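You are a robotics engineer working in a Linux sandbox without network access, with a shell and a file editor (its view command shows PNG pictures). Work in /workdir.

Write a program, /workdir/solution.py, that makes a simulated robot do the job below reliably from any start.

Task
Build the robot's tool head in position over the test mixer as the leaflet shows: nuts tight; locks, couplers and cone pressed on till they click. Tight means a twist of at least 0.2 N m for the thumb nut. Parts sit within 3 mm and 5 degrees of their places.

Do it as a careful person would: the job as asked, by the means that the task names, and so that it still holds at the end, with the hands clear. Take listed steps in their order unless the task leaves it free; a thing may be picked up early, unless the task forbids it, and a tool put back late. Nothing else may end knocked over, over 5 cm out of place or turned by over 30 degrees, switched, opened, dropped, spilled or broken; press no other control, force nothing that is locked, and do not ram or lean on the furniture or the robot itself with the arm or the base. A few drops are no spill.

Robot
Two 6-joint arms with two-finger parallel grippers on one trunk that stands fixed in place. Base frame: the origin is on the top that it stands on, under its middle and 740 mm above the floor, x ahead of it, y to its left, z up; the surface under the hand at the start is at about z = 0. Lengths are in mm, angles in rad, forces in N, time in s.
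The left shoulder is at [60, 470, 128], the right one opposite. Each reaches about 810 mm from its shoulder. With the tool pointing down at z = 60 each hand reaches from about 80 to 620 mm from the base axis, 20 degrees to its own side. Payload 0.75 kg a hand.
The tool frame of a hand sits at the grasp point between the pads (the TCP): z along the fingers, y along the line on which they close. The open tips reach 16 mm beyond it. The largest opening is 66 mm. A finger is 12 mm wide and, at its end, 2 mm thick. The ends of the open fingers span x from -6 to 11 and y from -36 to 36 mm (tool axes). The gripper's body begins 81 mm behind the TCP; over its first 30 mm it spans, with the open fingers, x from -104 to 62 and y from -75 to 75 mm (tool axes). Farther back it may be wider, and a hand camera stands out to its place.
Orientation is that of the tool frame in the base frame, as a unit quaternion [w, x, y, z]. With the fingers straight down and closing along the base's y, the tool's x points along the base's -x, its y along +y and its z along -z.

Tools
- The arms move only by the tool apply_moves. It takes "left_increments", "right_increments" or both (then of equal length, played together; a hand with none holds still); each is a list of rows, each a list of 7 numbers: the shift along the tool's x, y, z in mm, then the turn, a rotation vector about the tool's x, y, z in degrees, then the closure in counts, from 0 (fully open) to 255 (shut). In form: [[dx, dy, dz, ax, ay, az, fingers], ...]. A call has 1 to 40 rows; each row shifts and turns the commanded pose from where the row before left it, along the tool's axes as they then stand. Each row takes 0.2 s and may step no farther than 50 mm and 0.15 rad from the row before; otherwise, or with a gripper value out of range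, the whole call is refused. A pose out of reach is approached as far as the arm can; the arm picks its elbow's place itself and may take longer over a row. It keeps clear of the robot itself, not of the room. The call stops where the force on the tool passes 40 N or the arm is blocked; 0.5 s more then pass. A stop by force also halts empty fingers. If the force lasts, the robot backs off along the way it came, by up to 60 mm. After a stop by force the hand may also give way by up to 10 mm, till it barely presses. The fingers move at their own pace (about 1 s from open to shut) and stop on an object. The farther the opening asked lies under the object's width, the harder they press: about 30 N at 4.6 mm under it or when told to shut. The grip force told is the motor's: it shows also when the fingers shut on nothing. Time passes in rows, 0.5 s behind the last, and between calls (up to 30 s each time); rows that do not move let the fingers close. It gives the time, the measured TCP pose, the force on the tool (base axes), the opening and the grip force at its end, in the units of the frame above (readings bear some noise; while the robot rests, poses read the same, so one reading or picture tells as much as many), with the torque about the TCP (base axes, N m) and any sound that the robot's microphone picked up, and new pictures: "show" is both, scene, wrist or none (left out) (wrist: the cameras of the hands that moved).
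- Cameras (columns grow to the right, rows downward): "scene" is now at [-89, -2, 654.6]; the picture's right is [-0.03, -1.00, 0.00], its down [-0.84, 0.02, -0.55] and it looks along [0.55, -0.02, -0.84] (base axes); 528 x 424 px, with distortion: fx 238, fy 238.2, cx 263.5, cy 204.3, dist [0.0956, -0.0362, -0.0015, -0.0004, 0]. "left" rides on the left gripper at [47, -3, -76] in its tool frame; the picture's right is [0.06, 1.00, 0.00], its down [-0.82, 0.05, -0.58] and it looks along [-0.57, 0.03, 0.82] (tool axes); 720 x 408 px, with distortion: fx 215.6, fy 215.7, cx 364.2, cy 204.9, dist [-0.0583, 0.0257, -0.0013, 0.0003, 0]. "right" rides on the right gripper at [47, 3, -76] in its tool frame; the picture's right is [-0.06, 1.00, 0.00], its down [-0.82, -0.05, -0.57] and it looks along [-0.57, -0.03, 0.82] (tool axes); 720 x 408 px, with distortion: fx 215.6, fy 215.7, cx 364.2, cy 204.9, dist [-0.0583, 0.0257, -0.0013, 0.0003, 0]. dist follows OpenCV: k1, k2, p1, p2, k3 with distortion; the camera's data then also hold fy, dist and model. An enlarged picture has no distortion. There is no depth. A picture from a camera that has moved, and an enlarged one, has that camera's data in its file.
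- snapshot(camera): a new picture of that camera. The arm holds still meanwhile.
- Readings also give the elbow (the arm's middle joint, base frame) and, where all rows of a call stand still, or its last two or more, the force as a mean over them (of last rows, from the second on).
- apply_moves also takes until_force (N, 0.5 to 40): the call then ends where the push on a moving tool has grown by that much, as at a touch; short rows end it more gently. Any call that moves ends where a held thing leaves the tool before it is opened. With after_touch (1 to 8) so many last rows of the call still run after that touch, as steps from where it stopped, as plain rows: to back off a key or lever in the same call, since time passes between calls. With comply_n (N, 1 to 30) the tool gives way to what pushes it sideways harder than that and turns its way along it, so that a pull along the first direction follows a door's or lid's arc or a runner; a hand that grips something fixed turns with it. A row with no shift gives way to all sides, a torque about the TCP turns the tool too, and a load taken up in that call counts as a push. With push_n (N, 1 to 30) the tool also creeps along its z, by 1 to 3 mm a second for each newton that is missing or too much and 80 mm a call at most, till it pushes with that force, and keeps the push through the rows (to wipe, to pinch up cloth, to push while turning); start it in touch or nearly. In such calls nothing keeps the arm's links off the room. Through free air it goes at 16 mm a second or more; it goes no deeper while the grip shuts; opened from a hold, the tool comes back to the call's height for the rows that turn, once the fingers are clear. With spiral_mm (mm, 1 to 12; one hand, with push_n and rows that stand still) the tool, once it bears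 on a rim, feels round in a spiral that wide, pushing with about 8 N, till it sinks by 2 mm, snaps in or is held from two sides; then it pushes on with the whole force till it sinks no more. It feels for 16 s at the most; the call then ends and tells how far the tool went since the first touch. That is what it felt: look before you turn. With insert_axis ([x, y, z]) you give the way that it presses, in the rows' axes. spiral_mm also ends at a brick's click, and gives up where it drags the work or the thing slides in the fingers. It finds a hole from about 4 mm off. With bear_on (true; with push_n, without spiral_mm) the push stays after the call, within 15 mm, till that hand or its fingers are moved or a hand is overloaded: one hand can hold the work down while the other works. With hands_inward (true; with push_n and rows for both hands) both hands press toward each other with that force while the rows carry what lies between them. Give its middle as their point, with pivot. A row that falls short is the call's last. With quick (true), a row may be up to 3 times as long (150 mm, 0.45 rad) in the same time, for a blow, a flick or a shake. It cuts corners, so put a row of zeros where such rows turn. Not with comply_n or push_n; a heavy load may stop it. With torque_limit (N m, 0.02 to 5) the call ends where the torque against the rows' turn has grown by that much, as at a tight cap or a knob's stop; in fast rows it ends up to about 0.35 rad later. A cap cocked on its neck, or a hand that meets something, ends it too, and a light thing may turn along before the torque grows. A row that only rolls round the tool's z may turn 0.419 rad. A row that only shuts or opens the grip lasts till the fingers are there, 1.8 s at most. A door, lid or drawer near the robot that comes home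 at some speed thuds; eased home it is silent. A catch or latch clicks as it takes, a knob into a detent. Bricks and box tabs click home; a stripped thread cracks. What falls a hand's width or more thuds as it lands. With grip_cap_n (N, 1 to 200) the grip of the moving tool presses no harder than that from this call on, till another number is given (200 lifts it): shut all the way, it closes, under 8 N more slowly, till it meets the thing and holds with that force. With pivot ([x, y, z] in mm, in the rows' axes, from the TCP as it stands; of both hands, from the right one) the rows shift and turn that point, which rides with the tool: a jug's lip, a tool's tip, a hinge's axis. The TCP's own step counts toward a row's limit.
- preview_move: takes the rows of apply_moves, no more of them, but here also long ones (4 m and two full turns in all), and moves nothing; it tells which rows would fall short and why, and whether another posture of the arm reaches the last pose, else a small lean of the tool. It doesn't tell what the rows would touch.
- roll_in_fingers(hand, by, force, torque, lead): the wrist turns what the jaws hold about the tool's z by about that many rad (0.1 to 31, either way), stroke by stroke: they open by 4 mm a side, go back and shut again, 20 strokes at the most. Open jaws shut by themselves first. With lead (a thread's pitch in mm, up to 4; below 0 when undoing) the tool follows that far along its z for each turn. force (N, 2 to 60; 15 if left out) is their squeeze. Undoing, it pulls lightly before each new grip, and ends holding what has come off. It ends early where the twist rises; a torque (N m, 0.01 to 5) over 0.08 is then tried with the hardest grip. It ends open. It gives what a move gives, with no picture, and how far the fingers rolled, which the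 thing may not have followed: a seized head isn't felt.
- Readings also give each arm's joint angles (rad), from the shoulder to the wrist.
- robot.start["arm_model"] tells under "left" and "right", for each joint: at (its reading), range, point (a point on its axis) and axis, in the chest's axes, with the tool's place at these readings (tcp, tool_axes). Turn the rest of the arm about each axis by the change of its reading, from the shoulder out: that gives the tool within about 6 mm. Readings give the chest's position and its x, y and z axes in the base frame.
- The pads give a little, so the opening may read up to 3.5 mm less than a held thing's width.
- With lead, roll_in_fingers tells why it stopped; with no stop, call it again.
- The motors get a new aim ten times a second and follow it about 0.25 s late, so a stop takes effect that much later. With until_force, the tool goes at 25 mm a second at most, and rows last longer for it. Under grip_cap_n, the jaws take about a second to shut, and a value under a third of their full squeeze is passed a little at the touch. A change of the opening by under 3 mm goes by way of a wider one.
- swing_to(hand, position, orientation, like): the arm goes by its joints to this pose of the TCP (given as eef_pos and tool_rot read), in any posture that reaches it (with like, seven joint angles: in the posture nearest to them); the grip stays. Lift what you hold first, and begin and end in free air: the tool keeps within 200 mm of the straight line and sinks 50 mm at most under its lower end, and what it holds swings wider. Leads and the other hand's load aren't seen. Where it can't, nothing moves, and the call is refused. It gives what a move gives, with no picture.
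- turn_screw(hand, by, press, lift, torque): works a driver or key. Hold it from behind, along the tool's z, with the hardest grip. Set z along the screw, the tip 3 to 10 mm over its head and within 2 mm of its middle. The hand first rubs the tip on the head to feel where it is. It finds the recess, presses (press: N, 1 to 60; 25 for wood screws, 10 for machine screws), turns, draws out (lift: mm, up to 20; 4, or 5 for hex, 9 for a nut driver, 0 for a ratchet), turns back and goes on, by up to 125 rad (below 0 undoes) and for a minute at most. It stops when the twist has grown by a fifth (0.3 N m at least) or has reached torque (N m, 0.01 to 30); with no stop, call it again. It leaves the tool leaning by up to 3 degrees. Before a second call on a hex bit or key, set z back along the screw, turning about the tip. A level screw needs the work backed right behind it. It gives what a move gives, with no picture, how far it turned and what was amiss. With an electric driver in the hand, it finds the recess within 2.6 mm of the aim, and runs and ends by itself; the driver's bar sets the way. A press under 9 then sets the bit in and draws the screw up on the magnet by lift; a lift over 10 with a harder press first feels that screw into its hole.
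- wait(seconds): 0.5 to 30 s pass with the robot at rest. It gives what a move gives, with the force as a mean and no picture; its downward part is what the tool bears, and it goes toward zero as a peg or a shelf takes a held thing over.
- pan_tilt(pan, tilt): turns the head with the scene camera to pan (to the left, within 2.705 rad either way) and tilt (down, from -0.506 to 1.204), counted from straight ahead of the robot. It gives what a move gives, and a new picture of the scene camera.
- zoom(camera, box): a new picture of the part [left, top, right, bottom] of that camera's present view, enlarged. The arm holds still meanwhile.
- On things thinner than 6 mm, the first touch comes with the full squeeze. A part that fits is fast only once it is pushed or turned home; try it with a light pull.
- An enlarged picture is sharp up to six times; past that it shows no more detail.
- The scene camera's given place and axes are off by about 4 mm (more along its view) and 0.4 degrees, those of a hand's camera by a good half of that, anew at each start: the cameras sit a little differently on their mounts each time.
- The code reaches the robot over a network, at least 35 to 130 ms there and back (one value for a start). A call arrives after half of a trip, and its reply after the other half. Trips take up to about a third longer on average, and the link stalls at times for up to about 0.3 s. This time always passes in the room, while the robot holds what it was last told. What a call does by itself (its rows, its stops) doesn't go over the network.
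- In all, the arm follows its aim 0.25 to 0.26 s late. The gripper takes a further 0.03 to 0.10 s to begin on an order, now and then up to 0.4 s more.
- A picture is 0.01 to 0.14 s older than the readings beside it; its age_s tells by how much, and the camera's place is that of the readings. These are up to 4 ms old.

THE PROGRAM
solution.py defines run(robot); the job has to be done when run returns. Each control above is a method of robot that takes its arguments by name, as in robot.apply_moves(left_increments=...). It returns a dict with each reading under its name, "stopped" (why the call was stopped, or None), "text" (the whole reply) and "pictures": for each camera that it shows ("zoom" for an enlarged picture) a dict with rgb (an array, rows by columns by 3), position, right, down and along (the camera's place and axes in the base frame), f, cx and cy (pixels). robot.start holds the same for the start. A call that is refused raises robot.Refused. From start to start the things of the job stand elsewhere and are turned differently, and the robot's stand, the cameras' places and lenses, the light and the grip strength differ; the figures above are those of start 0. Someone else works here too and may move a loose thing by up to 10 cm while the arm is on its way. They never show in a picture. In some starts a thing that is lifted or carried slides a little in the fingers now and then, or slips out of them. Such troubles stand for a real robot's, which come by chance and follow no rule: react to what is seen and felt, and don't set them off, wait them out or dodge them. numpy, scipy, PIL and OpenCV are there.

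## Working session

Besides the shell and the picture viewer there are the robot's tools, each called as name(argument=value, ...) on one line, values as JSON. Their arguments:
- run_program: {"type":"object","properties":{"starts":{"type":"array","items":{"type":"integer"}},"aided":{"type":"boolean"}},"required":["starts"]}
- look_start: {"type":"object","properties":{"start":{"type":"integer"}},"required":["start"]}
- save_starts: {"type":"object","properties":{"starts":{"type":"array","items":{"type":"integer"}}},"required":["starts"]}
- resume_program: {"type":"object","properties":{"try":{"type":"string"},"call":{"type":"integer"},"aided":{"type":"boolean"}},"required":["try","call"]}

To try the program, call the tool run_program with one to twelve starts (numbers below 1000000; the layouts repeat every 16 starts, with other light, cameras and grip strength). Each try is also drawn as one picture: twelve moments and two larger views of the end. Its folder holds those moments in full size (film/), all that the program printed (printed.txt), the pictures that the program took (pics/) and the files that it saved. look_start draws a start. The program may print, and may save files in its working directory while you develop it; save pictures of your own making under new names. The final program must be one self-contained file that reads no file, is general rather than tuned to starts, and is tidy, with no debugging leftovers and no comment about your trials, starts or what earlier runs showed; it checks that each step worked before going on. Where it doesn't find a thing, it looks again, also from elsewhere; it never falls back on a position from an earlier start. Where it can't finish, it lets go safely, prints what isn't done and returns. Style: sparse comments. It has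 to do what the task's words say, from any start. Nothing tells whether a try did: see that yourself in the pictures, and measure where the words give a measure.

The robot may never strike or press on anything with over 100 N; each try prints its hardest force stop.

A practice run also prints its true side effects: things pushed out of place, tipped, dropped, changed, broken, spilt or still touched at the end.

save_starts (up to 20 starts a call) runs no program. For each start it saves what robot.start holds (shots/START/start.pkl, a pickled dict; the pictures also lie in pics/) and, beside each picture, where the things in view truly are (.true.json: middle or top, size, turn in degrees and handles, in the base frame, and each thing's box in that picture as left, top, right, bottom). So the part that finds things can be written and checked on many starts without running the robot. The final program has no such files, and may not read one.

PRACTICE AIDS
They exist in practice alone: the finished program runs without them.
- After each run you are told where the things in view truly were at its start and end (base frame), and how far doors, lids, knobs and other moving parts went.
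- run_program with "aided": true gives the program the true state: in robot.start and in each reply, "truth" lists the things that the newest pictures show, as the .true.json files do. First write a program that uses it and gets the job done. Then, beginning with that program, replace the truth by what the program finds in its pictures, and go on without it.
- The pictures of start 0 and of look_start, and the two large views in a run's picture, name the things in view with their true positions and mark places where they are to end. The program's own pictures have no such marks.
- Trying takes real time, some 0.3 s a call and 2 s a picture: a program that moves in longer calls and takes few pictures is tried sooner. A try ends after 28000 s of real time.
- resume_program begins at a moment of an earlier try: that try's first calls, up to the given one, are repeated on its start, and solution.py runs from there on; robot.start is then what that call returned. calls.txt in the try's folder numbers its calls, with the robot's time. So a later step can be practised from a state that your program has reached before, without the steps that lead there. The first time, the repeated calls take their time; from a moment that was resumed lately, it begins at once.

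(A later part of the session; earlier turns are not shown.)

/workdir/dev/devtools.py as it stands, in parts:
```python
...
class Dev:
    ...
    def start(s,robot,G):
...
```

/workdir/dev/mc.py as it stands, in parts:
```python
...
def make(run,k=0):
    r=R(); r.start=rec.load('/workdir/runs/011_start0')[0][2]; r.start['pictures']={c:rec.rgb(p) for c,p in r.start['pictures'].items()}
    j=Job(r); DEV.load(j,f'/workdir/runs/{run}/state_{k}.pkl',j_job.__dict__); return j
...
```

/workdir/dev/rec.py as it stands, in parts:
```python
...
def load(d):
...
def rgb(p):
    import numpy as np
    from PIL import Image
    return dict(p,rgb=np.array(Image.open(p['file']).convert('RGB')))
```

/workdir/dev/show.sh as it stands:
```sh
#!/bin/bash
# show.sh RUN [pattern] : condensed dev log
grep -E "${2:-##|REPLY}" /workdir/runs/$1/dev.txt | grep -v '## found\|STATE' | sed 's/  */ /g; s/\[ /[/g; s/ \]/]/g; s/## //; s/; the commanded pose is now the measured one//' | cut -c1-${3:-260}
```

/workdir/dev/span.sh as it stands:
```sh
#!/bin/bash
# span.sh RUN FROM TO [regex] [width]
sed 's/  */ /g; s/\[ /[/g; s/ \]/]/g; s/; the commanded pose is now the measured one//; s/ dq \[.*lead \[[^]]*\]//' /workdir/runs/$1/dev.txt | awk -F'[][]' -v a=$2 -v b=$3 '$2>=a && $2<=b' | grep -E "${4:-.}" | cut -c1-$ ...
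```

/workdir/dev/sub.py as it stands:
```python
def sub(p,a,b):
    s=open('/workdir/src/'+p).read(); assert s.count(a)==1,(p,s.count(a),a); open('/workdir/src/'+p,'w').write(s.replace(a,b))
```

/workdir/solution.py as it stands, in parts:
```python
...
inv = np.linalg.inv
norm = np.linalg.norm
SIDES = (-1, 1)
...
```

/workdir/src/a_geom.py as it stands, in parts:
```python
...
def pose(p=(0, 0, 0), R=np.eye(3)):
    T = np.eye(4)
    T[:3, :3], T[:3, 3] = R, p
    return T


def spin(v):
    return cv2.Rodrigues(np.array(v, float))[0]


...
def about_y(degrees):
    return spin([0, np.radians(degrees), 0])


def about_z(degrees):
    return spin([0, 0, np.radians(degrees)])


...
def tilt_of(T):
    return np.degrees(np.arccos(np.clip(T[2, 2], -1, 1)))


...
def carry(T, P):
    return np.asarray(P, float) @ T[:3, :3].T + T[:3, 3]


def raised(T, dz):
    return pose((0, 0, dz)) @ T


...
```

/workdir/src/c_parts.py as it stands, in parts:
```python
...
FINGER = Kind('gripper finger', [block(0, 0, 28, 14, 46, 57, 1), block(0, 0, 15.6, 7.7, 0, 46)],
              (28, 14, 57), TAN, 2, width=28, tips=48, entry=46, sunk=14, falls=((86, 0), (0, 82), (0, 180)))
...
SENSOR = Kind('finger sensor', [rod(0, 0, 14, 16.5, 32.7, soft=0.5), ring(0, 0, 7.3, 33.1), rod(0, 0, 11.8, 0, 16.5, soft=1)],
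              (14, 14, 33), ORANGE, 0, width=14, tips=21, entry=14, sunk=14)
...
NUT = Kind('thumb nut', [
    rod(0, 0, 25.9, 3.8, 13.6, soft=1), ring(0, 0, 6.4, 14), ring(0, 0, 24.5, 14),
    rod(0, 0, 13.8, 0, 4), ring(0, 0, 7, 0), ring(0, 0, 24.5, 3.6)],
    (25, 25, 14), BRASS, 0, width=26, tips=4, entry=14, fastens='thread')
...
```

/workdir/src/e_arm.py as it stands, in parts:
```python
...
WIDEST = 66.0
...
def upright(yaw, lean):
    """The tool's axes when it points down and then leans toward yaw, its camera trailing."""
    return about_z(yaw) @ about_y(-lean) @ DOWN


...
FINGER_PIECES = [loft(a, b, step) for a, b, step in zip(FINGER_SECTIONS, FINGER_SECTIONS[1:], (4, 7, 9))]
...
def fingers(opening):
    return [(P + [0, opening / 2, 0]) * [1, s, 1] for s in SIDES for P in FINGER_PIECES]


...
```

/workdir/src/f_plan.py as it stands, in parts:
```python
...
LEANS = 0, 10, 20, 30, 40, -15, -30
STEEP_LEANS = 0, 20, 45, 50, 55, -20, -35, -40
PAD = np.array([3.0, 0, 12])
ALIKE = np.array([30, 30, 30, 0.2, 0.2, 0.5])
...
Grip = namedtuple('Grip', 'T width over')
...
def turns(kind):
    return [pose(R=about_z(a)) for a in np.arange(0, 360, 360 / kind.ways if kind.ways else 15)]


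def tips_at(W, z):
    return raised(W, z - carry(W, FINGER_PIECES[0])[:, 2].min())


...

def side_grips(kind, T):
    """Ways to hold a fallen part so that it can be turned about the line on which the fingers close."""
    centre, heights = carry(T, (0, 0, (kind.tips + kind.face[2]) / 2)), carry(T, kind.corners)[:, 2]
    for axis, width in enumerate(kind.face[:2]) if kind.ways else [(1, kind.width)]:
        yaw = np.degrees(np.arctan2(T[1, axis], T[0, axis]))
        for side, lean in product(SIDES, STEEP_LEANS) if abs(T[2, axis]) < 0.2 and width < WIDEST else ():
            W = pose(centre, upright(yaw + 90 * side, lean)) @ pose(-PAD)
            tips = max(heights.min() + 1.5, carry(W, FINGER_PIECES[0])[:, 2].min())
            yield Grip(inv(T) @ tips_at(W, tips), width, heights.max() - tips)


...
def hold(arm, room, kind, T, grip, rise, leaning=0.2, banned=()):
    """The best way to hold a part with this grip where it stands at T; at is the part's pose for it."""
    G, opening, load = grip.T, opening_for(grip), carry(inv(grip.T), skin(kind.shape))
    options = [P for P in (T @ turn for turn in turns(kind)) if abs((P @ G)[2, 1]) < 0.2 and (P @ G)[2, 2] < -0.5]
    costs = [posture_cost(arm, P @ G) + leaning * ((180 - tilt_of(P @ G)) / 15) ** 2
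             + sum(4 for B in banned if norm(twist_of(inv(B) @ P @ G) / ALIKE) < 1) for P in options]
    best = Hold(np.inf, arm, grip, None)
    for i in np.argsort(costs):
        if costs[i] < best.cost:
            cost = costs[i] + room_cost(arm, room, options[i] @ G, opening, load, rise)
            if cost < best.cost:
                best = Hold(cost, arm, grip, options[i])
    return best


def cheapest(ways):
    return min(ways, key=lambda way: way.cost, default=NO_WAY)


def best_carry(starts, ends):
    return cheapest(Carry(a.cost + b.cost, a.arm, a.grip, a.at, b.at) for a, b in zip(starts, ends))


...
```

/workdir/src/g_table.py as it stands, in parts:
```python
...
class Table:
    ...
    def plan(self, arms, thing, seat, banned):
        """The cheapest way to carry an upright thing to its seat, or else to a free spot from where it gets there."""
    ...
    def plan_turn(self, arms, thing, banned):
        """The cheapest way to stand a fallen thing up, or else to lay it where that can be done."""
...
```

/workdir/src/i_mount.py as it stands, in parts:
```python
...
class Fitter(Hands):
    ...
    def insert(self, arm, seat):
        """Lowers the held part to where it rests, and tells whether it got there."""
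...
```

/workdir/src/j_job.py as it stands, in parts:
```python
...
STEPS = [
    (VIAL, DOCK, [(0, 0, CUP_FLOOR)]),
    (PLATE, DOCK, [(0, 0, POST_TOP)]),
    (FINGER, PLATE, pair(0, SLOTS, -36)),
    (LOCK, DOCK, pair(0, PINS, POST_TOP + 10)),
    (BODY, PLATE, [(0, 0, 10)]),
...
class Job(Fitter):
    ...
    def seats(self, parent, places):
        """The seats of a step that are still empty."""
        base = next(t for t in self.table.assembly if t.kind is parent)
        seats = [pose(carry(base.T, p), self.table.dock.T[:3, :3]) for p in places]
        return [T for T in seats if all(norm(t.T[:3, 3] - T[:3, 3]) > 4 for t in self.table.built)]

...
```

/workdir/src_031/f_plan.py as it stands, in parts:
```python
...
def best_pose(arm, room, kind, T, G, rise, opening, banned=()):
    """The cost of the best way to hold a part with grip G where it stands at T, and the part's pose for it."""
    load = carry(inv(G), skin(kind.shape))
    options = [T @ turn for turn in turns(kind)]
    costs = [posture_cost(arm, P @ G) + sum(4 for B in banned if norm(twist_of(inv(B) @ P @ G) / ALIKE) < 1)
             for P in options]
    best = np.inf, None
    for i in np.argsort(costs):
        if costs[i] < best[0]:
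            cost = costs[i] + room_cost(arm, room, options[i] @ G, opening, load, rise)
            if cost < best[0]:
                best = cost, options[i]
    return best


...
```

```bash
cd /workdir && ls runs/036_start7/pics | grep -E "^5[5-9][0-9].*png|^60[0-9].*png" | tr '\n' ' '; cat dev/mont.py | head -30; python3 - <<'E'
import sys; sys.path.insert(0,'dev')
import rec
L=rec.load('/workdir/runs/036_start7')
print(L[583][2]['text'][-500:])
E
```

```text
550_zoom.png 555_zoom.png 559_zoom.png 563_zoom.png 565_zoom.png 577_zoom.png 579_zoom.png 587_zoom.png 591_zoom.png 594_zoom.png 596_zoom.png 608_scene.png 609_zoom.png import sys
from PIL import Image, ImageDraw
def mont(files,out,cols=2,scale=1.0):
    ims=[Image.open(f).convert('RGB') for f in files]
    ims=[i.resize((int(i.width*scale),int(i.height*scale)),Image.LANCZOS) for i in ims]
    w=max(i.width for i in ims);h=max(i.height for i in ims)
    rows=(len(ims)+cols-1)//cols
    M=Image.new('RGB',(w*cols,h*rows))
    for k,i in enumerate(ims):
        M.paste(i,(k%cols*w,k//cols*h))
        ImageDraw.Draw(M).text((k%cols*w+3,k//cols*h+3),files[k].split('/')[-1],fill=(0,255,0))
    M.save(out)
if __name__=='__main__':
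    mont(sys.argv[4:],sys.argv[1],int(sys.argv[2]),float(sys.argv[3]))
.9
right_joint angles: [0.953, -0.246, 0.0, 2.409, -0.279, 0.866, 0.845]
right_elbow: [48.7, -481.7, 435.9]
right joints allow a turn about the tool's z of: [2.094, -3.84]
chest position: [0.0, -0.0, 127.9]
chest axes: [[1.0, 0.0, 0.0], [0.0, 1.0, 0.0], [0.0, 0.0, 1.0]]
head pan, tilt: [-0.08, 0.949]
stops so far: 1, the hardest at 42 N
stopped in row 17 (right hand): the force on the tool passed its limit at 42 N (the readings are from after the stop); the commanded pose is now the measured one
```

View /workdir/runs/036_start7/film/09_1071s.png

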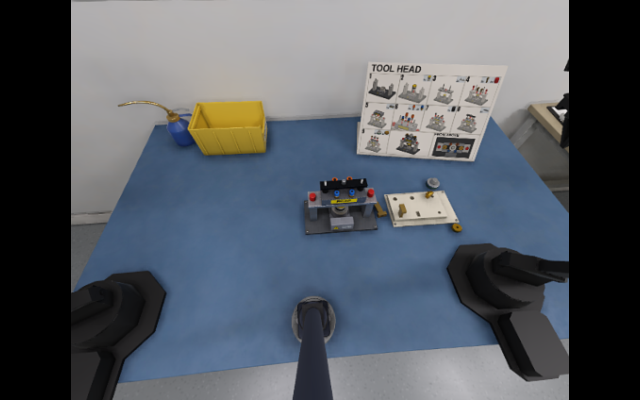

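```bash
cd /workdir && dev/span.sh 036_start10 374 406 . 160 | grep -v "went" | grep -i "coupler" | head; ls runs/036_start10/pics | grep -E "^(3[7-9][0-9]|40[0-9]).*png" | tr '\n' ' '; cd dev; cat > t16.py <<'E'
from replay import *
L=rec.load('/workdir/runs/036_start10')
for n in range(374,406):
    name,kw,r=L[n]
    if name in('zoom','pan_tilt'): print(n,name,kw)
ims=[rec.rgb(L[n][2]['pictures']['zoom'])['rgb'] for n in (378,379)]
cv2.imwrite('/workdir/m.png',np.hstack(ims)[...,::-1])
E
python3 t16.py
```

```text
[374] ## DROPPED air coupler [237.4 -356.1 98.9]
[406] plan air coupler picks [0. 0.1 0.5 1.3 2. 0.2 0.8 inf inf inf inf inf inf inf] puts [0.6 0.8 1.9 3.6 6.1 1.1 3.5 inf inf inf 4.4 6.1 inf 4.8]
[406] plan air coupler picks [0. 0.1 0.5 1.3 2. 0.2 0.8 inf inf inf inf inf inf inf] puts [0.6 0.4 1.5 3.3 6. 1.4 3.8 inf inf 7.3 5.4 7. 10.2 5.6]
[406] ## carry air coupler right 0.55 [264.3 -400.7 12.] [265.9 -77.3 130.5] lean 10.00
370_zoom.png 372_zoom.png 379_zoom.png 383_zoom.png 386_zoom.png 388_zoom.png 394_zoom.png 396_zoom.png 401_zoom.png 405_zoom.png 408_zoom.png 377 pan_tilt {'pan': 0.0, 'tilt': 1.0}
378 zoom {'camera': 'scene', 'box': [0, 0, 528, 424]}
379 zoom {'camera': 'scene', 'box': [320, 176, 445, 277]}
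380 zoom {'camera': 'scene', 'box': [82, 176, 207, 277]}
381 zoom {'camera': 'scene', 'box': [203, 177, 324, 275]}
384 zoom {'camera': 'right', 'box': [0, 0, 720, 408]}
387 zoom {'camera': 'left', 'box': [0, 0, 720, 408]}
390 zoom {'camera': 'right', 'box': [0, 0, 720, 408]}
392 zoom {'camera': 'right', 'box': [0, 0, 720, 408]}
394 zoom {'camera': 'right', 'box': [0, 0, 720, 408]}
397 zoom {'camera': 'left', 'box': [0, 0, 720, 408]}
399 zoom {'camera': 'left', 'box': [0, 0, 720, 408]}
401 zoom {'camera': 'left', 'box': [0, 0, 720, 408]}
404 zoom {'camera': 'right', 'box': [0, 0, 720, 408]}
```

View /workdir/m.png

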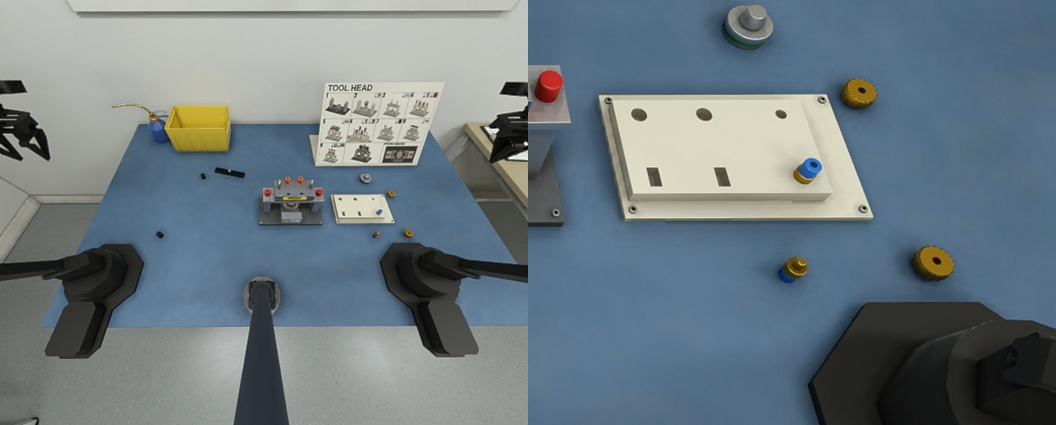

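```bash
cd /workdir && for s in 1 4 7 12; do echo "== $s"; dev/show.sh 036_start$s 'found (dock|tray)' 100;  grep -E "found (dock|tray)" runs/036_start$s/dev.txt; dev/show.sh 036_start$s 'DROPPED|examined|   truth|TROUBLE no hand|GAVE|make room|## turn' 130 | uniq -f1 | head -32; done; cat dev/mc_turn.py
```

```text
== 1
[7] ## found dock [296.  -97.5  -0. ] -0.27
[7] ## found tray [ 299.9 -356.8   -0. ] -0.17
[7] ## found dock lock [ 430.3 -214.7   -0. ] -0.00
[7] ## found dock lock [ 414.7 -293.7   -0. ] -0.00
[51] ## found dock lock [ 429.8 -214.2   -0. ] -0.00
[51] ## found dock lock [ 414.2 -293.3   -0. ] -0.00
[74] ## found dock lock [ 415.5 -294.3   -0. ] -0.00
[74] ## found dock lock [ 431.  -215.1   -0. ] 0.00
[200] ## found dock lock [ 430.3 -214.8   -0. ] -0.00
[200] ## found dock lock [ 414.6 -293.7   -0. ] 0.00
[275] ## found dock lock [ 414.2 -293.4   -0. ] 0.00
[275] ## found dock lock [ 429.8 -214.2   -0. ] 0.00
[290] ## found dock lock [ 415.4 -294.2   -0. ] -0.00
[290] ## found dock lock [ 430.8 -215.1   -0. ] 0.00
[295] ## found dock lock [ 430.2 -214.7   -0. ] 0.00
[295] ## found dock lock [ 414.6 -293.7   -0. ] 0.00
[67] DROPPED setting vial [152.3 30.4 59.6]
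[105] examined setting vial [162.3 -46.8 15.] 87.00 [153.4 9.1 15.5] [0. -1. 0.1]
[106] truth [148.0, -25.0, 16.0] 87
[106] turn setting vial right 5.09 [141. -150. 15.5] 87.00 leans 0.00 0.00
[129] examined setting vial [109.5 -148.9 17.1] 87.00 [140.8 -147.8 15.5] [-1. 0. 0.1]
[130] truth [103.0, -150.0, 16.0] 87
[130] turn setting vial right 1.65 [110. -100. 0.] 0.00 leans 35.00 52.00
[154] examined setting vial [109.2 -98. 31.] 0.00 [109.8 -100.8 0.] [0. -0. 1.]
[155] truth [103.0, -103.0, 31.0] 0
[193] DROPPED carrier plate [233. 109.4 49.4]
[207] examined carrier plate [221.5 99.5 15.] 0.00 [220.1 108.9 -0.] [-0. -0. 1.]
[208] truth [214.0, 106.0, 43.0] 0
[268] DROPPED gripper finger [278.7 -263.1 92.6]
[282] examined gripper finger [282.4 -221.5 14.] 71.19 [270.2 -246.7 1.5] [0.4 0.9 0.3]
[283] truth [265.0, -285.0, 35.0] 0
[283] truth [277.0, -225.0, 11.0] 72
[283] TROUBLE no hand gets at the gripper finger
[295] GAVE UP no hand gets at the gripper finger
[307] DROPPED dock lock [358. -194.9 124.7]
[321] examined dock lock [451.6 -199.1 9.] 90.00 [437.3 -192.8 8.8] [0.9 -0.5 0.]
[322] truth [441.0, -200.0, 9.0] 87
[322] turn dock lock right 5.63 [143.8 -150. 8.8] 90.00 leans 20.00 20.00
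[347] examined dock lock [135.3 -150.6 8.8] 90.00 [142.7 -152.6 8.8] [-1. 0. 0.]
[348] truth [127.0, -155.0, 9.0] 87
[348] turn dock lock right 1.53 [135. -200. 0.] 0.00 leans 50.00 40.00
[373] examined dock lock [135.4 -200. 8.8] 0.00 [134.3 -202.6 0.] [0. 0. 1.]
[374] truth [129.0, -205.0, 9.0] 0
[491] DROPPED finger sensor [349.8 -230.7 97.4]
[505] examined finger sensor [337.1 -241.7 7.] 90.00 [356.5 -234.8 7.] [-1. -0.2 -0.]
[506] truth [336.0, -241.0, 7.0] 90
[506] TROUBLE no hand gets at the finger sensor
[518] GAVE UP no hand gets at the finger sensor
== 4
[7] ## found dock [238.9 -42.9  -0. ] 0.42
[7] ## found tray [ 245.7 -301.9   -0. ] 0.46
[7] ## found dock lock [ 349.1 -112.6   -0. ] -0.00
[7] ## found dock lock [ 327.2 -290.5   -0. ] 0.00
[50] ## found dock lock [ 348.8 -112.5   -0. ] -0.00
[50] ## found dock lock [ 326.8 -290.2   -0. ] -0.00
[69] ## found dock lock [ 349.5 -112.8   -0. ] -0.00
[69] ## found dock lock [ 327.7 -290.9   -0. ] -0.00
[62] DROPPED setting vial [336.9 -60.6 58.2]
[74] examined setting vial [435.3 -10.3 15.] 87.00 [374.1 -41.3 15.5] [0.9 0.5 0.1]
[75] truth [403.0, -36.0, 16.0] 87
[75] turn setting vial right 5.44 [141. -150. 15.5] 87.00 leans 20.00 20.00
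[100] examined setting vial [109.9 -148.5 17.1] 87.00 [140.8 -143.9 15.5] [-1. -0. 0.1]
[101] truth [110.0, -150.0, 16.0] 87
[101] turn setting vial right 1.60 [135. -150. 0.] 0.00 leans 40.00 47.00
[127] examined setting vial [134.6 -148.6 31.] 0.00 [135.2 -150.3 0.] [-0. -0. 1.]
[128] truth [135.0, -156.0, 31.0] 0
[343] DROPPED finger sensor [297.7 -199.9 100.6]
[359] examined finger sensor [298. -106.5 7.] 90.00 [297.1 -87.2 17.] [0. -1. -0.]
[360] truth [298.0, -111.0, 17.0] 90
[360] TROUBLE no hand gets at the finger sensor
[372] GAVE UP no hand gets at the finger sensor
[538] DROPPED thumb nut [248.3 -163. 152.9]
[552] examined thumb nut [246.1 -186.2 12.5] 180.00 [248.2 -186.8 13.6] [-0. -0. -1.]
[553] truth [248.0, -195.0, 7.0] 180
[553] TROUBLE no hand gets at the thumb nut
[566] GAVE UP no hand gets at the thumb nut
== 7
[7] ## found dock [289.  -98.3   0. ] 0.08
[7] ## found tray [ 294.5 -358.4    0. ] 0.15
[7] ## found dock lock [ 401.5 -265.8   -0. ] -0.00
[7] ## found dock lock [ 415. -341.   -0.] 0.00
[84] ## found dock lock [ 401.5 -265.9   -0. ] 0.00
[84] ## found dock lock [ 415.  -341.2   -0. ] 0.00
[159] ## found dock lock [ 415.  -340.9   -0. ] -0.00
[159] ## found dock lock [ 401.6 -265.7   -0. ] -0.00
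[174] ## found dock lock [ 401.5 -265.8   -0. ] -0.00
[174] ## found dock lock [ 414.9 -340.9   -0. ] 0.00
[179] ## found dock lock [ 415.  -341.1   -0. ] 0.00
[179] ## found dock lock [ 401.5 -265.7   -0. ] 0.00
[211] ## found dock lock [ 382.3 -381.6   -0. ] 0.00
[91] examined carrier plate [327.3 183.9 15.] 0.00 [328.6 184.9 0.] [-0. 0. 1.]
[92] truth [332.0, 183.0, 43.0] 0
[152] DROPPED gripper finger [271. -282.7 88.6]
[166] examined gripper finger [289.2 -228.8 14.] 86.00 [326.7 -223.3 13.8] [-1. -0.2 0.1]
[167] truth [265.0, -283.0, 35.0] 4
[167] truth [301.0, -230.0, 6.0] 86
[167] TROUBLE no hand gets at the gripper finger
[179] GAVE UP no hand gets at the gripper finger
[248] DROPPED gripper body [148.8 -17.4 111.3]
[262] examined gripper body [152.7 -16.3 15.] 0.00 [146.5 -17.3 0.] [0. 0. 1.]
[263] truth [147.0, -18.0, 17.0] 0
[401] DROPPED spacer sleeve [384.6 224.2 93.3]
[415] examined spacer sleeve [341.3 213.8 9.] 90.00 [330.4 211.2 8.8] [1. 0.2 -0.]
[416] truth [343.0, 212.0, 8.0] 90
[416] turn spacer sleeve left 1.56 [110. 150. 0.] 0.00 leans 45.00 45.00
[440] examined spacer sleeve [109.9 149.6 9.9] 0.00 [111.3 152.6 0.] [0. 0. 1.]
[557] DROPPED thumb nut [334.4 -382.3 109.]
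[571] examined thumb nut [339.2 -400.2 12.5] 90.00 [330.3 -382.9 32.9] [-0.9 -0.5 -0.]
[572] truth [325.0, -389.0, 34.0] 90
[572] turn thumb nut right 6.29 [141.8 -150. 12.9] 90.00 leans 20.00 20.00
[598] turn thumb nut right 1.53 [135. -175. 0.] 0.00 leans 50.00 40.00
[621] examined thumb nut [135.5 -175.3 6.8] 0.00 [136.1 -175.3 -0.] [0. 0. 1.]
[622] truth [136.0, -177.0, 7.0] 0
[680] DROPPED changer cone [351.4 -307.4 112.8]
[694] examined changer cone [518.9 -172.7 15.] 0.00 [515.7 -171.8 -0.] [0. 0. 1.]
== 12
[7] ## found dock [288.3 -94.4  -0. ] 0.64
[7] ## found tray [ 297.1 -347.5   -0. ] 0.93
[7] ## found dock lock [ 408.4 -264.1   -0. ] -0.00
[41] ## found dock lock [ 479.7 -176.7   -0. ] -0.00
[177] DROPPED dock lock [401. -43.9 108.]
[191] examined dock lock [400.9 -43.1 9.] 0.00 [400. -45.1 0.] [0. 0. 1.]
[192] truth [404.0, -52.0, 9.0] 0
[252] DROPPED gripper body [167.4 54. 31.2]
[266] examined gripper body [362.1 640. 15.]
[274] examined gripper body [170. 56.1 15.] 0.00 [161.1 56.2 0.] [0. 0. 1.]
[275] truth [165.0, 52.0, 17.0] 0
[321] DROPPED finger sensor [352.9 -233.4 107.8]
[335] examined finger sensor [356.4 -233.1 7.] 90.00 [334.8 -217.4 7.] [0.8 -0.7 -0.]
[336] truth [325.0, -285.0, 23.0] 0
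[336] truth [348.0, -235.0, 7.0] 90
[336] TROUBLE no hand gets at the finger sensor
[348] GAVE UP no hand gets at the finger sensor
[478] DROPPED flange bar [216. 113.9 29.5]
[492] examined flange bar [214. 110.8 12.] 0.00 [217.1 114.5 -0.] [-0. -0. 1.]
[493] truth [221.0, 109.0, 10.0] 0
from mc import *
from collections import Counter
STEP={k.name:i for i,(k,_,_) in enumerate(STEPS)}
def main(N,run,names):
    rng=np.random.default_rng(1)
    for kind,_,_ in STEPS:
        if names and kind.name.split()[-1] not in names: continue
        j=make(run,STEP[kind.name]); t=j.table; thing=next(x for x in t.loose if x.kind is kind); res=[]; t0=time.time(); n=0
        while n<N:
            rest=kind.rests[rng.integers(1,len(kind.rests))]
            thing.T=pose((rng.uniform(120,560),rng.uniform(-450,350),0),about_z(rng.uniform(0,360)))@rest
            if t.room(thing).under(0,carry(thing.T,skin(kind.shape))).any() or not on_table(thing.T[:2,3]): continue
            n+=1; s=f'{tilt_of(thing.T):.0f}@{thing.T[0,3]:.0f},{thing.T[1,3]:.0f}'
            for _ in range(4):
                if not thing.toppled: break
                way=t.plan_turn(j.arms,thing,[])
                if way.cost==np.inf: s+=' NONE'; break
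                arm=way.arm; arm.tool=arm.rest; arm.opening=opening_for(way.grip)
                try:
                    route(arm,t.room(),above(arm,way.start@way.grip.T,60))
                    arm.load=thing; arm.held=inv(way.grip.T); arm.tool=above(arm,way.start@way.grip.T,50)
                    route(arm,t.room(thing),raised(way.end,16)@way.grip.T)
                except Trouble: s+=' NOROUTE'
                arm.load=None
                s+=f' >{tilt_of(way.end):.0f}({arm.side[0]}{way.cost:.0f})'; thing.T=way.end
            res.append(s)
        print(kind.name,round((time.time()-t0)/N),'s:',' | '.join(res),flush=True)
main(int(sys.argv[1]),sys.argv[2],sys.argv[3:])
```

```bash
cd /workdir && cp -r src src_036 && PYTHONPATH=dev python3 - <<'E'
from sub import sub
sub('f_plan.py','''def side_grips(kind, T):
    """Ways to hold a fallen part so that it can be turned about the line on which the fingers close."""
    centre, heights = carry(T, (0, 0, (kind.tips + kind.face[2]) / 2)), carry(T, kind.corners)[:, 2]
    for axis, width in enumerate(kind.face[:2]) if kind.ways else [(1, kind.width)]:
        yaw = np.degrees(np.arctan2(T[1, axis], T[0, axis]))
        for side, lean in product(SIDES, STEEP_LEANS) if abs(T[2, axis]) < 0.2 and width < WIDEST else ():
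            W = pose(centre, upright(yaw + 90 * side, lean)) @ pose(-PAD)
            tips = max(heights.min() + 1.5, carry(W, FINGER_PIECES[0])[:, 2].min())
            yield Grip(inv(T) @ tips_at(W, tips), width, heights.max() - tips)
''','''def grips_across(kind, T, level, axis, width, leans):
    """Ways to close the fingers along an axis of a part that lies at T, at a level over its foot."""
    heights = carry(T, kind.corners)[:, 2]
    yaw, slope = np.degrees(np.arctan2(T[1, axis], T[0, axis])), np.arcsin(np.clip(T[2, axis], -1, 1))
    frame = pose(carry(T, (0, 0, level)), about_z(yaw) @ spin([0, -slope * (abs(slope) > 0.15), 0]))
    for side, lean in product(SIDES, leans) if abs(T[2, axis]) < SLOPING and width < WIDEST - 5 else ():
        W = frame @ pose(R=upright(90 * side, lean)) @ pose(-PAD)
        tips = carry(W, FINGER_PIECES[0])[:, 2].min()
        lift = max(0.0, heights.min() + 1.5 - carry(W, np.vstack(fingers(width + 11)))[:, 2].min())
        yield Grip(inv(T) @ raised(W, lift), width, heights.max() - tips - lift)


def side_grips(kind, T):
    """Ways to hold a fallen part so that it can be turned about the line on which the fingers close."""
    for axis, width in enumerate(kind.face[:2]) if kind.ways else [(1, kind.width)]:
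        yield from grips_across(kind, T, (kind.tips + kind.face[2]) / 2, axis, width, STEEP_LEANS)


def pinches(kind, T):
    """Ways to take a part out of a tight place: across any solid on its axis, or from end to end."""
    core = [(c[2], h) for shape, c, h, _ in kind.shape if shape in ('block', 'rod') and not c[:2].any()]
    low, high = min(z - h[2] for z, h in core), max(z + h[2] for z, h in core)
    spans = [(z, axis, 2 * h[axis]) for z, h in core if h[2] > 3 for axis in ((0, 1) if kind.ways else (1,))]
    for span in *spans, ((low + high) / 2, 2, high - low):
        yield from grips_across(kind, T, *span, LEANS)
''')
sub('f_plan.py','''PAD = np.array''','''SLOPING = 0.42
PAD = np.array''')
sub('f_plan.py','''    options = [P for P in (T @ turn for turn in turns(kind)) if abs((P @ G)[2, 1]) < 0.2 and (P @ G)[2, 2] < -0.5]
''','''    options = [T @ turn for turn in turns(kind)]
    level = min(SLOPING, min(abs((P @ G)[2, 1]) for P in options) + 0.1)
    options = [P for P in options if abs((P @ G)[2, 1]) < level and (P @ G)[2, 2] < -0.5]
''')
open('src/g_table.py','a').write('''
    def plan_move(self, arms, thing, banned):
        """The cheapest way to take a thing out of a tight place and lay it in the open."""
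        kind, room = thing.kind, self.room(thing)
        picks = [hold(arm, room, kind, thing.T, grip, 40, 0.1, banned) for arm, grip in product(arms, pinches(kind, thing.T))]
        picks = sorted((h for h in picks if h.cost < np.inf), key=lambda h: h.cost)[:5]
        spots = [T for rest in kind.rests if picks for T in self.spots(room, kind, [picks[0].arm], rest)[:40:3]]
        return cheapest(best_carry(picks, [hold(h.arm, room, kind, T, h.grip, 40) for h in picks]) for T in spots)
''')
E
cat dev/mc.py | head -40
cat > dev/mc_gap.py <<'E'
from mc import *
STEP={k.name:i for i,(k,_,_) in enumerate(STEPS)}
def main(N,run,names):
    rng=np.random.default_rng(1)
    for kind,_,_ in STEPS:
        if names and kind.name.split()[-1] not in names: continue
        j=make(run,STEP[kind.name]); t=j.table; thing=next(x for x in t.loose if x.kind is kind); res=[]; t0=time.time(); n=0
        others=[x.placed for x in t.things if x is not thing]; ok=0
        solids=[(sh,T) for sh,T in others]
        while n<N:
            rest=kind.rests[rng.choice(len(kind.rests),p=None if len(kind.rests)>3 else [.15,.75,.1][:len(kind.rests)] if len(kind.rests)==3 else None)]
            d=np.array([rng.uniform(-70,70),rng.uniform(-175,-40),0]); p=t.dock.T[:3,3]+d
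            foot=10 if abs(d[0])<60 and d[1]>-110 else 0
            thing.T=pose((*p[:2],foot),about_z(rng.uniform(0,360)))@rest
            P=carry(thing.T,kind.corners); P=np.vstack([P,(P+P.mean(0))/2])
            bad=False
            for sh,T in solids:
                Q=carry(inv(T),P)
                for k_,c,h,_ in sh:
                    if k_ in('block','rod') and (abs(Q-c)<np.array([h[0],h[0] if k_=='rod' else h[1],h[2]])-0.3).all(1).any(): bad=True
            if bad: continue
            n+=1; m=thing.middle-t.dock.T[:3,3]; s=f'{tilt_of(thing.T):.0f}@{m[0]:.0f},{m[1]:.0f}/{np.degrees(np.arctan2(thing.T[1,2],thing.T[0,2])):.0f}'
            if thing.toppled: way=t.plan_turn(j.arms,thing,[])
            else: way=t.plan(j.arms,thing,j.seats(*STEPS[STEP[kind.name]][1:])[0],[])
            s+=f' T{way.cost:.0f}'
            if way.cost==np.inf:
                way=t.plan_move(j.arms,thing,[]); s+=f' M{way.cost:.0f}'
                if way.cost<np.inf: s+=f' w{way.grip.width:.0f}'
            ok+=way.cost<np.inf
            res.append(s)
        print(kind.name,ok,'of',N,round((time.time()-t0)/N),'s:',' | '.join(res),flush=True)
main(int(sys.argv[1]),sys.argv[2],sys.argv[3:])
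E
```

```text
"""python3 dev/mc.py N LAYOUT...: how often a moved part has no plan"""
import os; os.environ['OMP_NUM_THREADS']=os.environ['OPENBLAS_NUM_THREADS']='1'
import sys,time,glob,pickle; sys.path[:0]=['/workdir/dev','/workdir/src']
import rec
import j_job
from j_job import *
np.set_printoptions(linewidth=200,suppress=True,precision=0)
RUN={0:'028_start0',1:'031_start17',2:'022_start2',3:'028_start3',4:'028_start4',5:'028_start5',6:'031_start22',7:'028_start7',13:'031_start29',**{k:f'031_start{k}' for k in(8,9,10,11,12,14,15)}}
class R: pass
def make(run,k=0):
    r=R(); r.start=rec.load('/workdir/runs/011_start0')[0][2]; r.start['pictures']={c:rec.rgb(p) for c,p in r.start['pictures'].items()}
    j=Job(r); DEV.load(j,f'/workdir/runs/{run}/state_{k}.pkl',j_job.__dict__); return j
def main(N,s):
    rng=np.random.default_rng(s); j=make(RUN[s]); t=j.table; out=[]; t0=time.time(); bad=[]; n=[0]
    def trial(thing,seat):
        T0=thing.T; room=t.room(thing); foot=skin(thing.kind.shape); k=0
        while k<N:
            a=rng.uniform(0,7); thing.T=pose(T0[:3,3]+rng.uniform(50,100)*np.array([np.cos(a),np.sin(a),0]),about_z(rng.uniform(-30,30))@T0[:3,:3])
            if room.under(2,carry(thing.T,foot)).any() or not on_table(thing.T[:2,3]): k+=0.05; continue
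            k+=1; n[0]+=1
            if not t.can_pick(j.arms,thing): bad.append((s,thing.kind.name,thing.T[:2,3].round().tolist(),round(yaw_of(thing.T)),len(t.built)))
        thing.T=T0
    def can_pick(arms,thing):
        room=t.room(thing); kind=thing.kind
        return any(hold(arm,room,kind,thing.T,g,max(40,thing.caught+6)).cost<np.inf for g in [*grips(kind),*(peg_grips() if kind is BAR else [])] for arm in arms)
    t.can_pick=can_pick
    def pick(thing,way):
        arm=way.arm
        if not thing.kind.sunk: trial(thing,None)
        arm.tool=arm.rest; arm.opening=opening_for(thing.kind)
        try: route(arm,t.room(),above(arm,way.start@way.grip.T,60))
        except Trouble: out.append('NOROUTE1')
        t.loose.remove(thing); arm.load=thing; arm.held=inv(way.grip.T); arm.tool=above(arm,way.start@way.grip.T,50)
        try: route(arm,t.room(),raised(way.end,thing.kind.entry+20)@way.grip.T)
        except Trouble: out.append('NOROUTE')
        out.append(f"{thing.kind.name.split()[-1]}:{arm.side[0]}{180-tilt_of(way.grip.T):.0f}/{way.cost:.1f}"+('@' if way.end[2,3]==0 else '')+('PEG' if way.grip.width==11.5 else ''))
    def mount(arm,T): arm.load.T=T; t.built.append(arm.load); arm.load=None
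    def down(arm,T): arm.load.T=T; t.loose.append(arm.load); arm.load=None
    j.pick,j.mount,j.set_down=pick,mount,down
    for kind,parent,places in STEPS:
```

```bash
cd /workdir/dev && export MALLOC_TRIM_THRESHOLD_=1000000000 MALLOC_MMAP_THRESHOLD_=1000000000 && (timeout 560 python3 mc_gap.py 16 034_start8 finger lock nut > o1.txt 2>&1 & timeout 560 python3 mc_gap.py 16 034_start8 sensor coupler cone > o2.txt 2>&1; wait); cat o1.txt o2.txt
```

```text
gripper finger 10 of 16 1 s: 86@5,-130/-166 Tinf Minf | 0@-7,-157/0 T1 | 86@-42,-140/-180 T4 | 0@-2,-43/0 Tinf Minf | 86@31,-102/10 Tinf M5 w57 | 180@-64,-104/165 Tinf M1 w8 | 180@-61,-88/-53 Tinf M1 w16 | 0@-34,-62/0 Tinf Minf | 82@26,-69/69 Tinf Minf | 180@42,-149/29 Tinf M1 w8 | 0@51,-57/0 Tinf M2 w14 | 86@47,-137/-13 Tinf M2 w57 | 82@20,-66/-13 Tinf M6 w14 | 180@-2,-54/152 Tinf Minf | 180@-36,-71/76 Tinf Minf | 180@-61,-64/59 Tinf M5 w16
dock lock 10 of 16 1 s: 90@-69,-140/152 T2 | 0@19,-124/0 T5 | 90@-10,-58/-132 Tinf Minf | 90@-22,-102/71 Tinf M5 w18 | 180@-36,-140/26 T13 | 90@37,-81/46 Tinf Minf | 90@48,-77/131 Tinf M5 w18 | 90@-26,-133/-152 Tinf M5 w18 | 180@38,-68/-87 Tinf M6 w18 | 90@58,-82/-180 T10 | 0@-2,-146/0 T5 | 90@-15,-144/-57 Tinf Minf | 90@-27,-122/-21 Tinf Minf | 90@-17,-123/-179 Tinf M2 w18 | 0@-1,-44/0 Tinf Minf | 90@-8,-147/-34 Tinf Minf
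thumb nut 14 of 16 2 s: 90@38,-104/-140 Tinf M1 w14 | 0@-44,-84/0 T7 | 0@30,-138/0 T6 | 90@48,-48/8 Tinf Minf | 90@-33,-136/35 Tinf M2 w14 | 0@-59,-146/0 T2 | 90@54,-132/8 Tinf M1 w14 | 90@-57,-90/-138 T7 | 0@43,-69/0 T10 | 90@11,-45/165 Tinf Minf | 90@-62,-123/-158 T4 | 0@-59,-138/0 T3 | 90@-33,-137/-63 T9 | 90@-52,-66/-61 Tinf M3 w14 | 90@18,-148/88 T9 | 90@39,-137/-31 Tinf M5 w14
finger sensor 12 of 16 2 s: 90@40,-134/163 T9 | 0@-14,-148/0 T1 | 90@-31,-109/-7 Tinf M2 w33 | 180@31,-102/100 T8 | 90@39,-92/-30 T10 | 0@4,-113/0 T6 | 90@49,-95/94 Tinf M2 w33 | 0@45,-83/0 T7 | 90@51,-57/170 Tinf M5 w12 | 90@-69,-88/-101 Tinf Minf | 90@59,-63/-41 Tinf Minf | 90@-36,-71/76 Tinf Minf | 90@-69,-140/152 T2 | 0@19,-124/0 T3 | 180@-36,-140/26 T10 | 90@37,-81/46 Tinf Minf
air coupler 12 of 16 2 s: 90@48,-77/131 Tinf M2 w7 | 90@-26,-133/-152 Tinf M5 w27 | 180@38,-68/-87 Tinf M6 w7 | 90@58,-82/-180 T10 | 0@-2,-146/0 T2 | 90@40,-135/-83 Tinf M2 w15 | 90@-49,-45/145 Tinf Minf | 90@-15,-144/-57 Tinf M5 w7 | 90@-27,-122/-21 Tinf Minf | 90@-17,-123/-179 Tinf M2 w27 | 0@-1,-44/0 Tinf Minf | 0@-28,-40/0 Tinf Minf | 90@33,-94/104 Tinf M6 w7 | 90@38,-104/-140 Tinf M1 w27 | 0@-44,-84/0 T3 | 0@30,-138/0 T2
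changer cone 14 of 16 2 s: 90@48,-48/8 Tinf Minf | 90@-33,-136/35 Tinf M1 w32 | 0@-59,-146/0 T2 | 90@54,-132/8 Tinf M1 w32 | 90@-61,-162/-13 T4 | 90@-57,-90/-138 T8 | 0@43,-69/0 Tinf M6 w15 | 90@11,-45/165 Tinf Minf | 0@-59,-138/0 T3 | 90@-33,-137/-63 T2 | 90@-52,-66/-61 Tinf M3 w32 | 90@39,-137/-31 Tinf M2 w32 | 90@68,-120/108 T6 | 90@-5,-138/103 T9 | 90@-40,-132/-165 T9 | 90@-65,-163/76 Tinf M1 w32
```

```bash
cd /workdir/dev && cat > t17.py <<'E'
from mc import *
def T_of(p,z,kind,x=None):
    z=np.array(z,float); z/=norm(z)
    return pose(p,about_z(np.degrees(np.arctan2(z[1],z[0])))@about_y(np.degrees(np.arccos(z[2]))))
F=lambda T:T@pose(R=about_z(90))
cases=[('036_start1',2,FINGER,F(T_of((270.2,-246.7,1.5),(0.39,0.87,0.32),0))),('036_start1',2,SENSOR,T_of((356.5,-234.8,7),(-1,-.2,0),0)),
('036_start4',5,SENSOR,T_of((297.1,-87.2,17),(0,-1,0),0)),('036_start4',5,NUT,T_of((248.2,-186.8,13.6),(0,0,-1),0)),
('036_start7',2,FINGER,F(T_of((326.7,-223.3,13.8),(-.97,-.24,.07),0))),('036_start12',5,SENSOR,T_of((334.8,-217.4,7),(.75,-.66,0),0))]
cases[4]=cases[4][:3]+(T_of((326.7,-223.3,13.8),(-.97,-.24,.14),0),)
for run,k,kind,T in cases:
    j=make(run,k); t=j.table; thing=next(x for x in t.loose if x.kind is kind); thing.T=T
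    a=t.plan_turn(j.arms,thing,[]); way=t.plan_move(j.arms,thing,[])
    print(run,kind.name,thing.middle,'turn',a.cost,'move',way.cost,way.grip and (way.grip.width,180-tilt_of(way.start@way.grip.T),tilt_of(way.end)))
E
python3 t17.py
```

```text
036_start1 gripper finger [ 281. -222.   11.] turn inf move 4.231949111950301 (np.float64(15.6), np.float64(10.000000000000199), np.float64(86.0))
036_start1 finger sensor [ 340. -238.    7.] turn inf move 1.8058634797840931 (np.float64(32.7), np.float64(0.0), np.float64(90.0))
036_start4 finger sensor [ 297. -104.   17.] turn inf move 0.6182294630829792 (np.float64(32.7), np.float64(30.0), np.float64(90.0))
036_start4 thumb nut [ 248. -187.    7.] turn inf move 4.855570447975973 (np.float64(25.9), np.float64(14.999999999999972), np.float64(180.0))
036_start7 gripper finger [ 299. -230.   18.] turn inf move 1.8119725584455648 (np.float64(57.0), np.float64(0.0), np.float64(82.0))
036_start12 finger sensor [ 347. -228.    7.] turn inf move 4.785146310388432 (np.float64(11.8), np.float64(14.999999999999972), np.float64(90.0))
```

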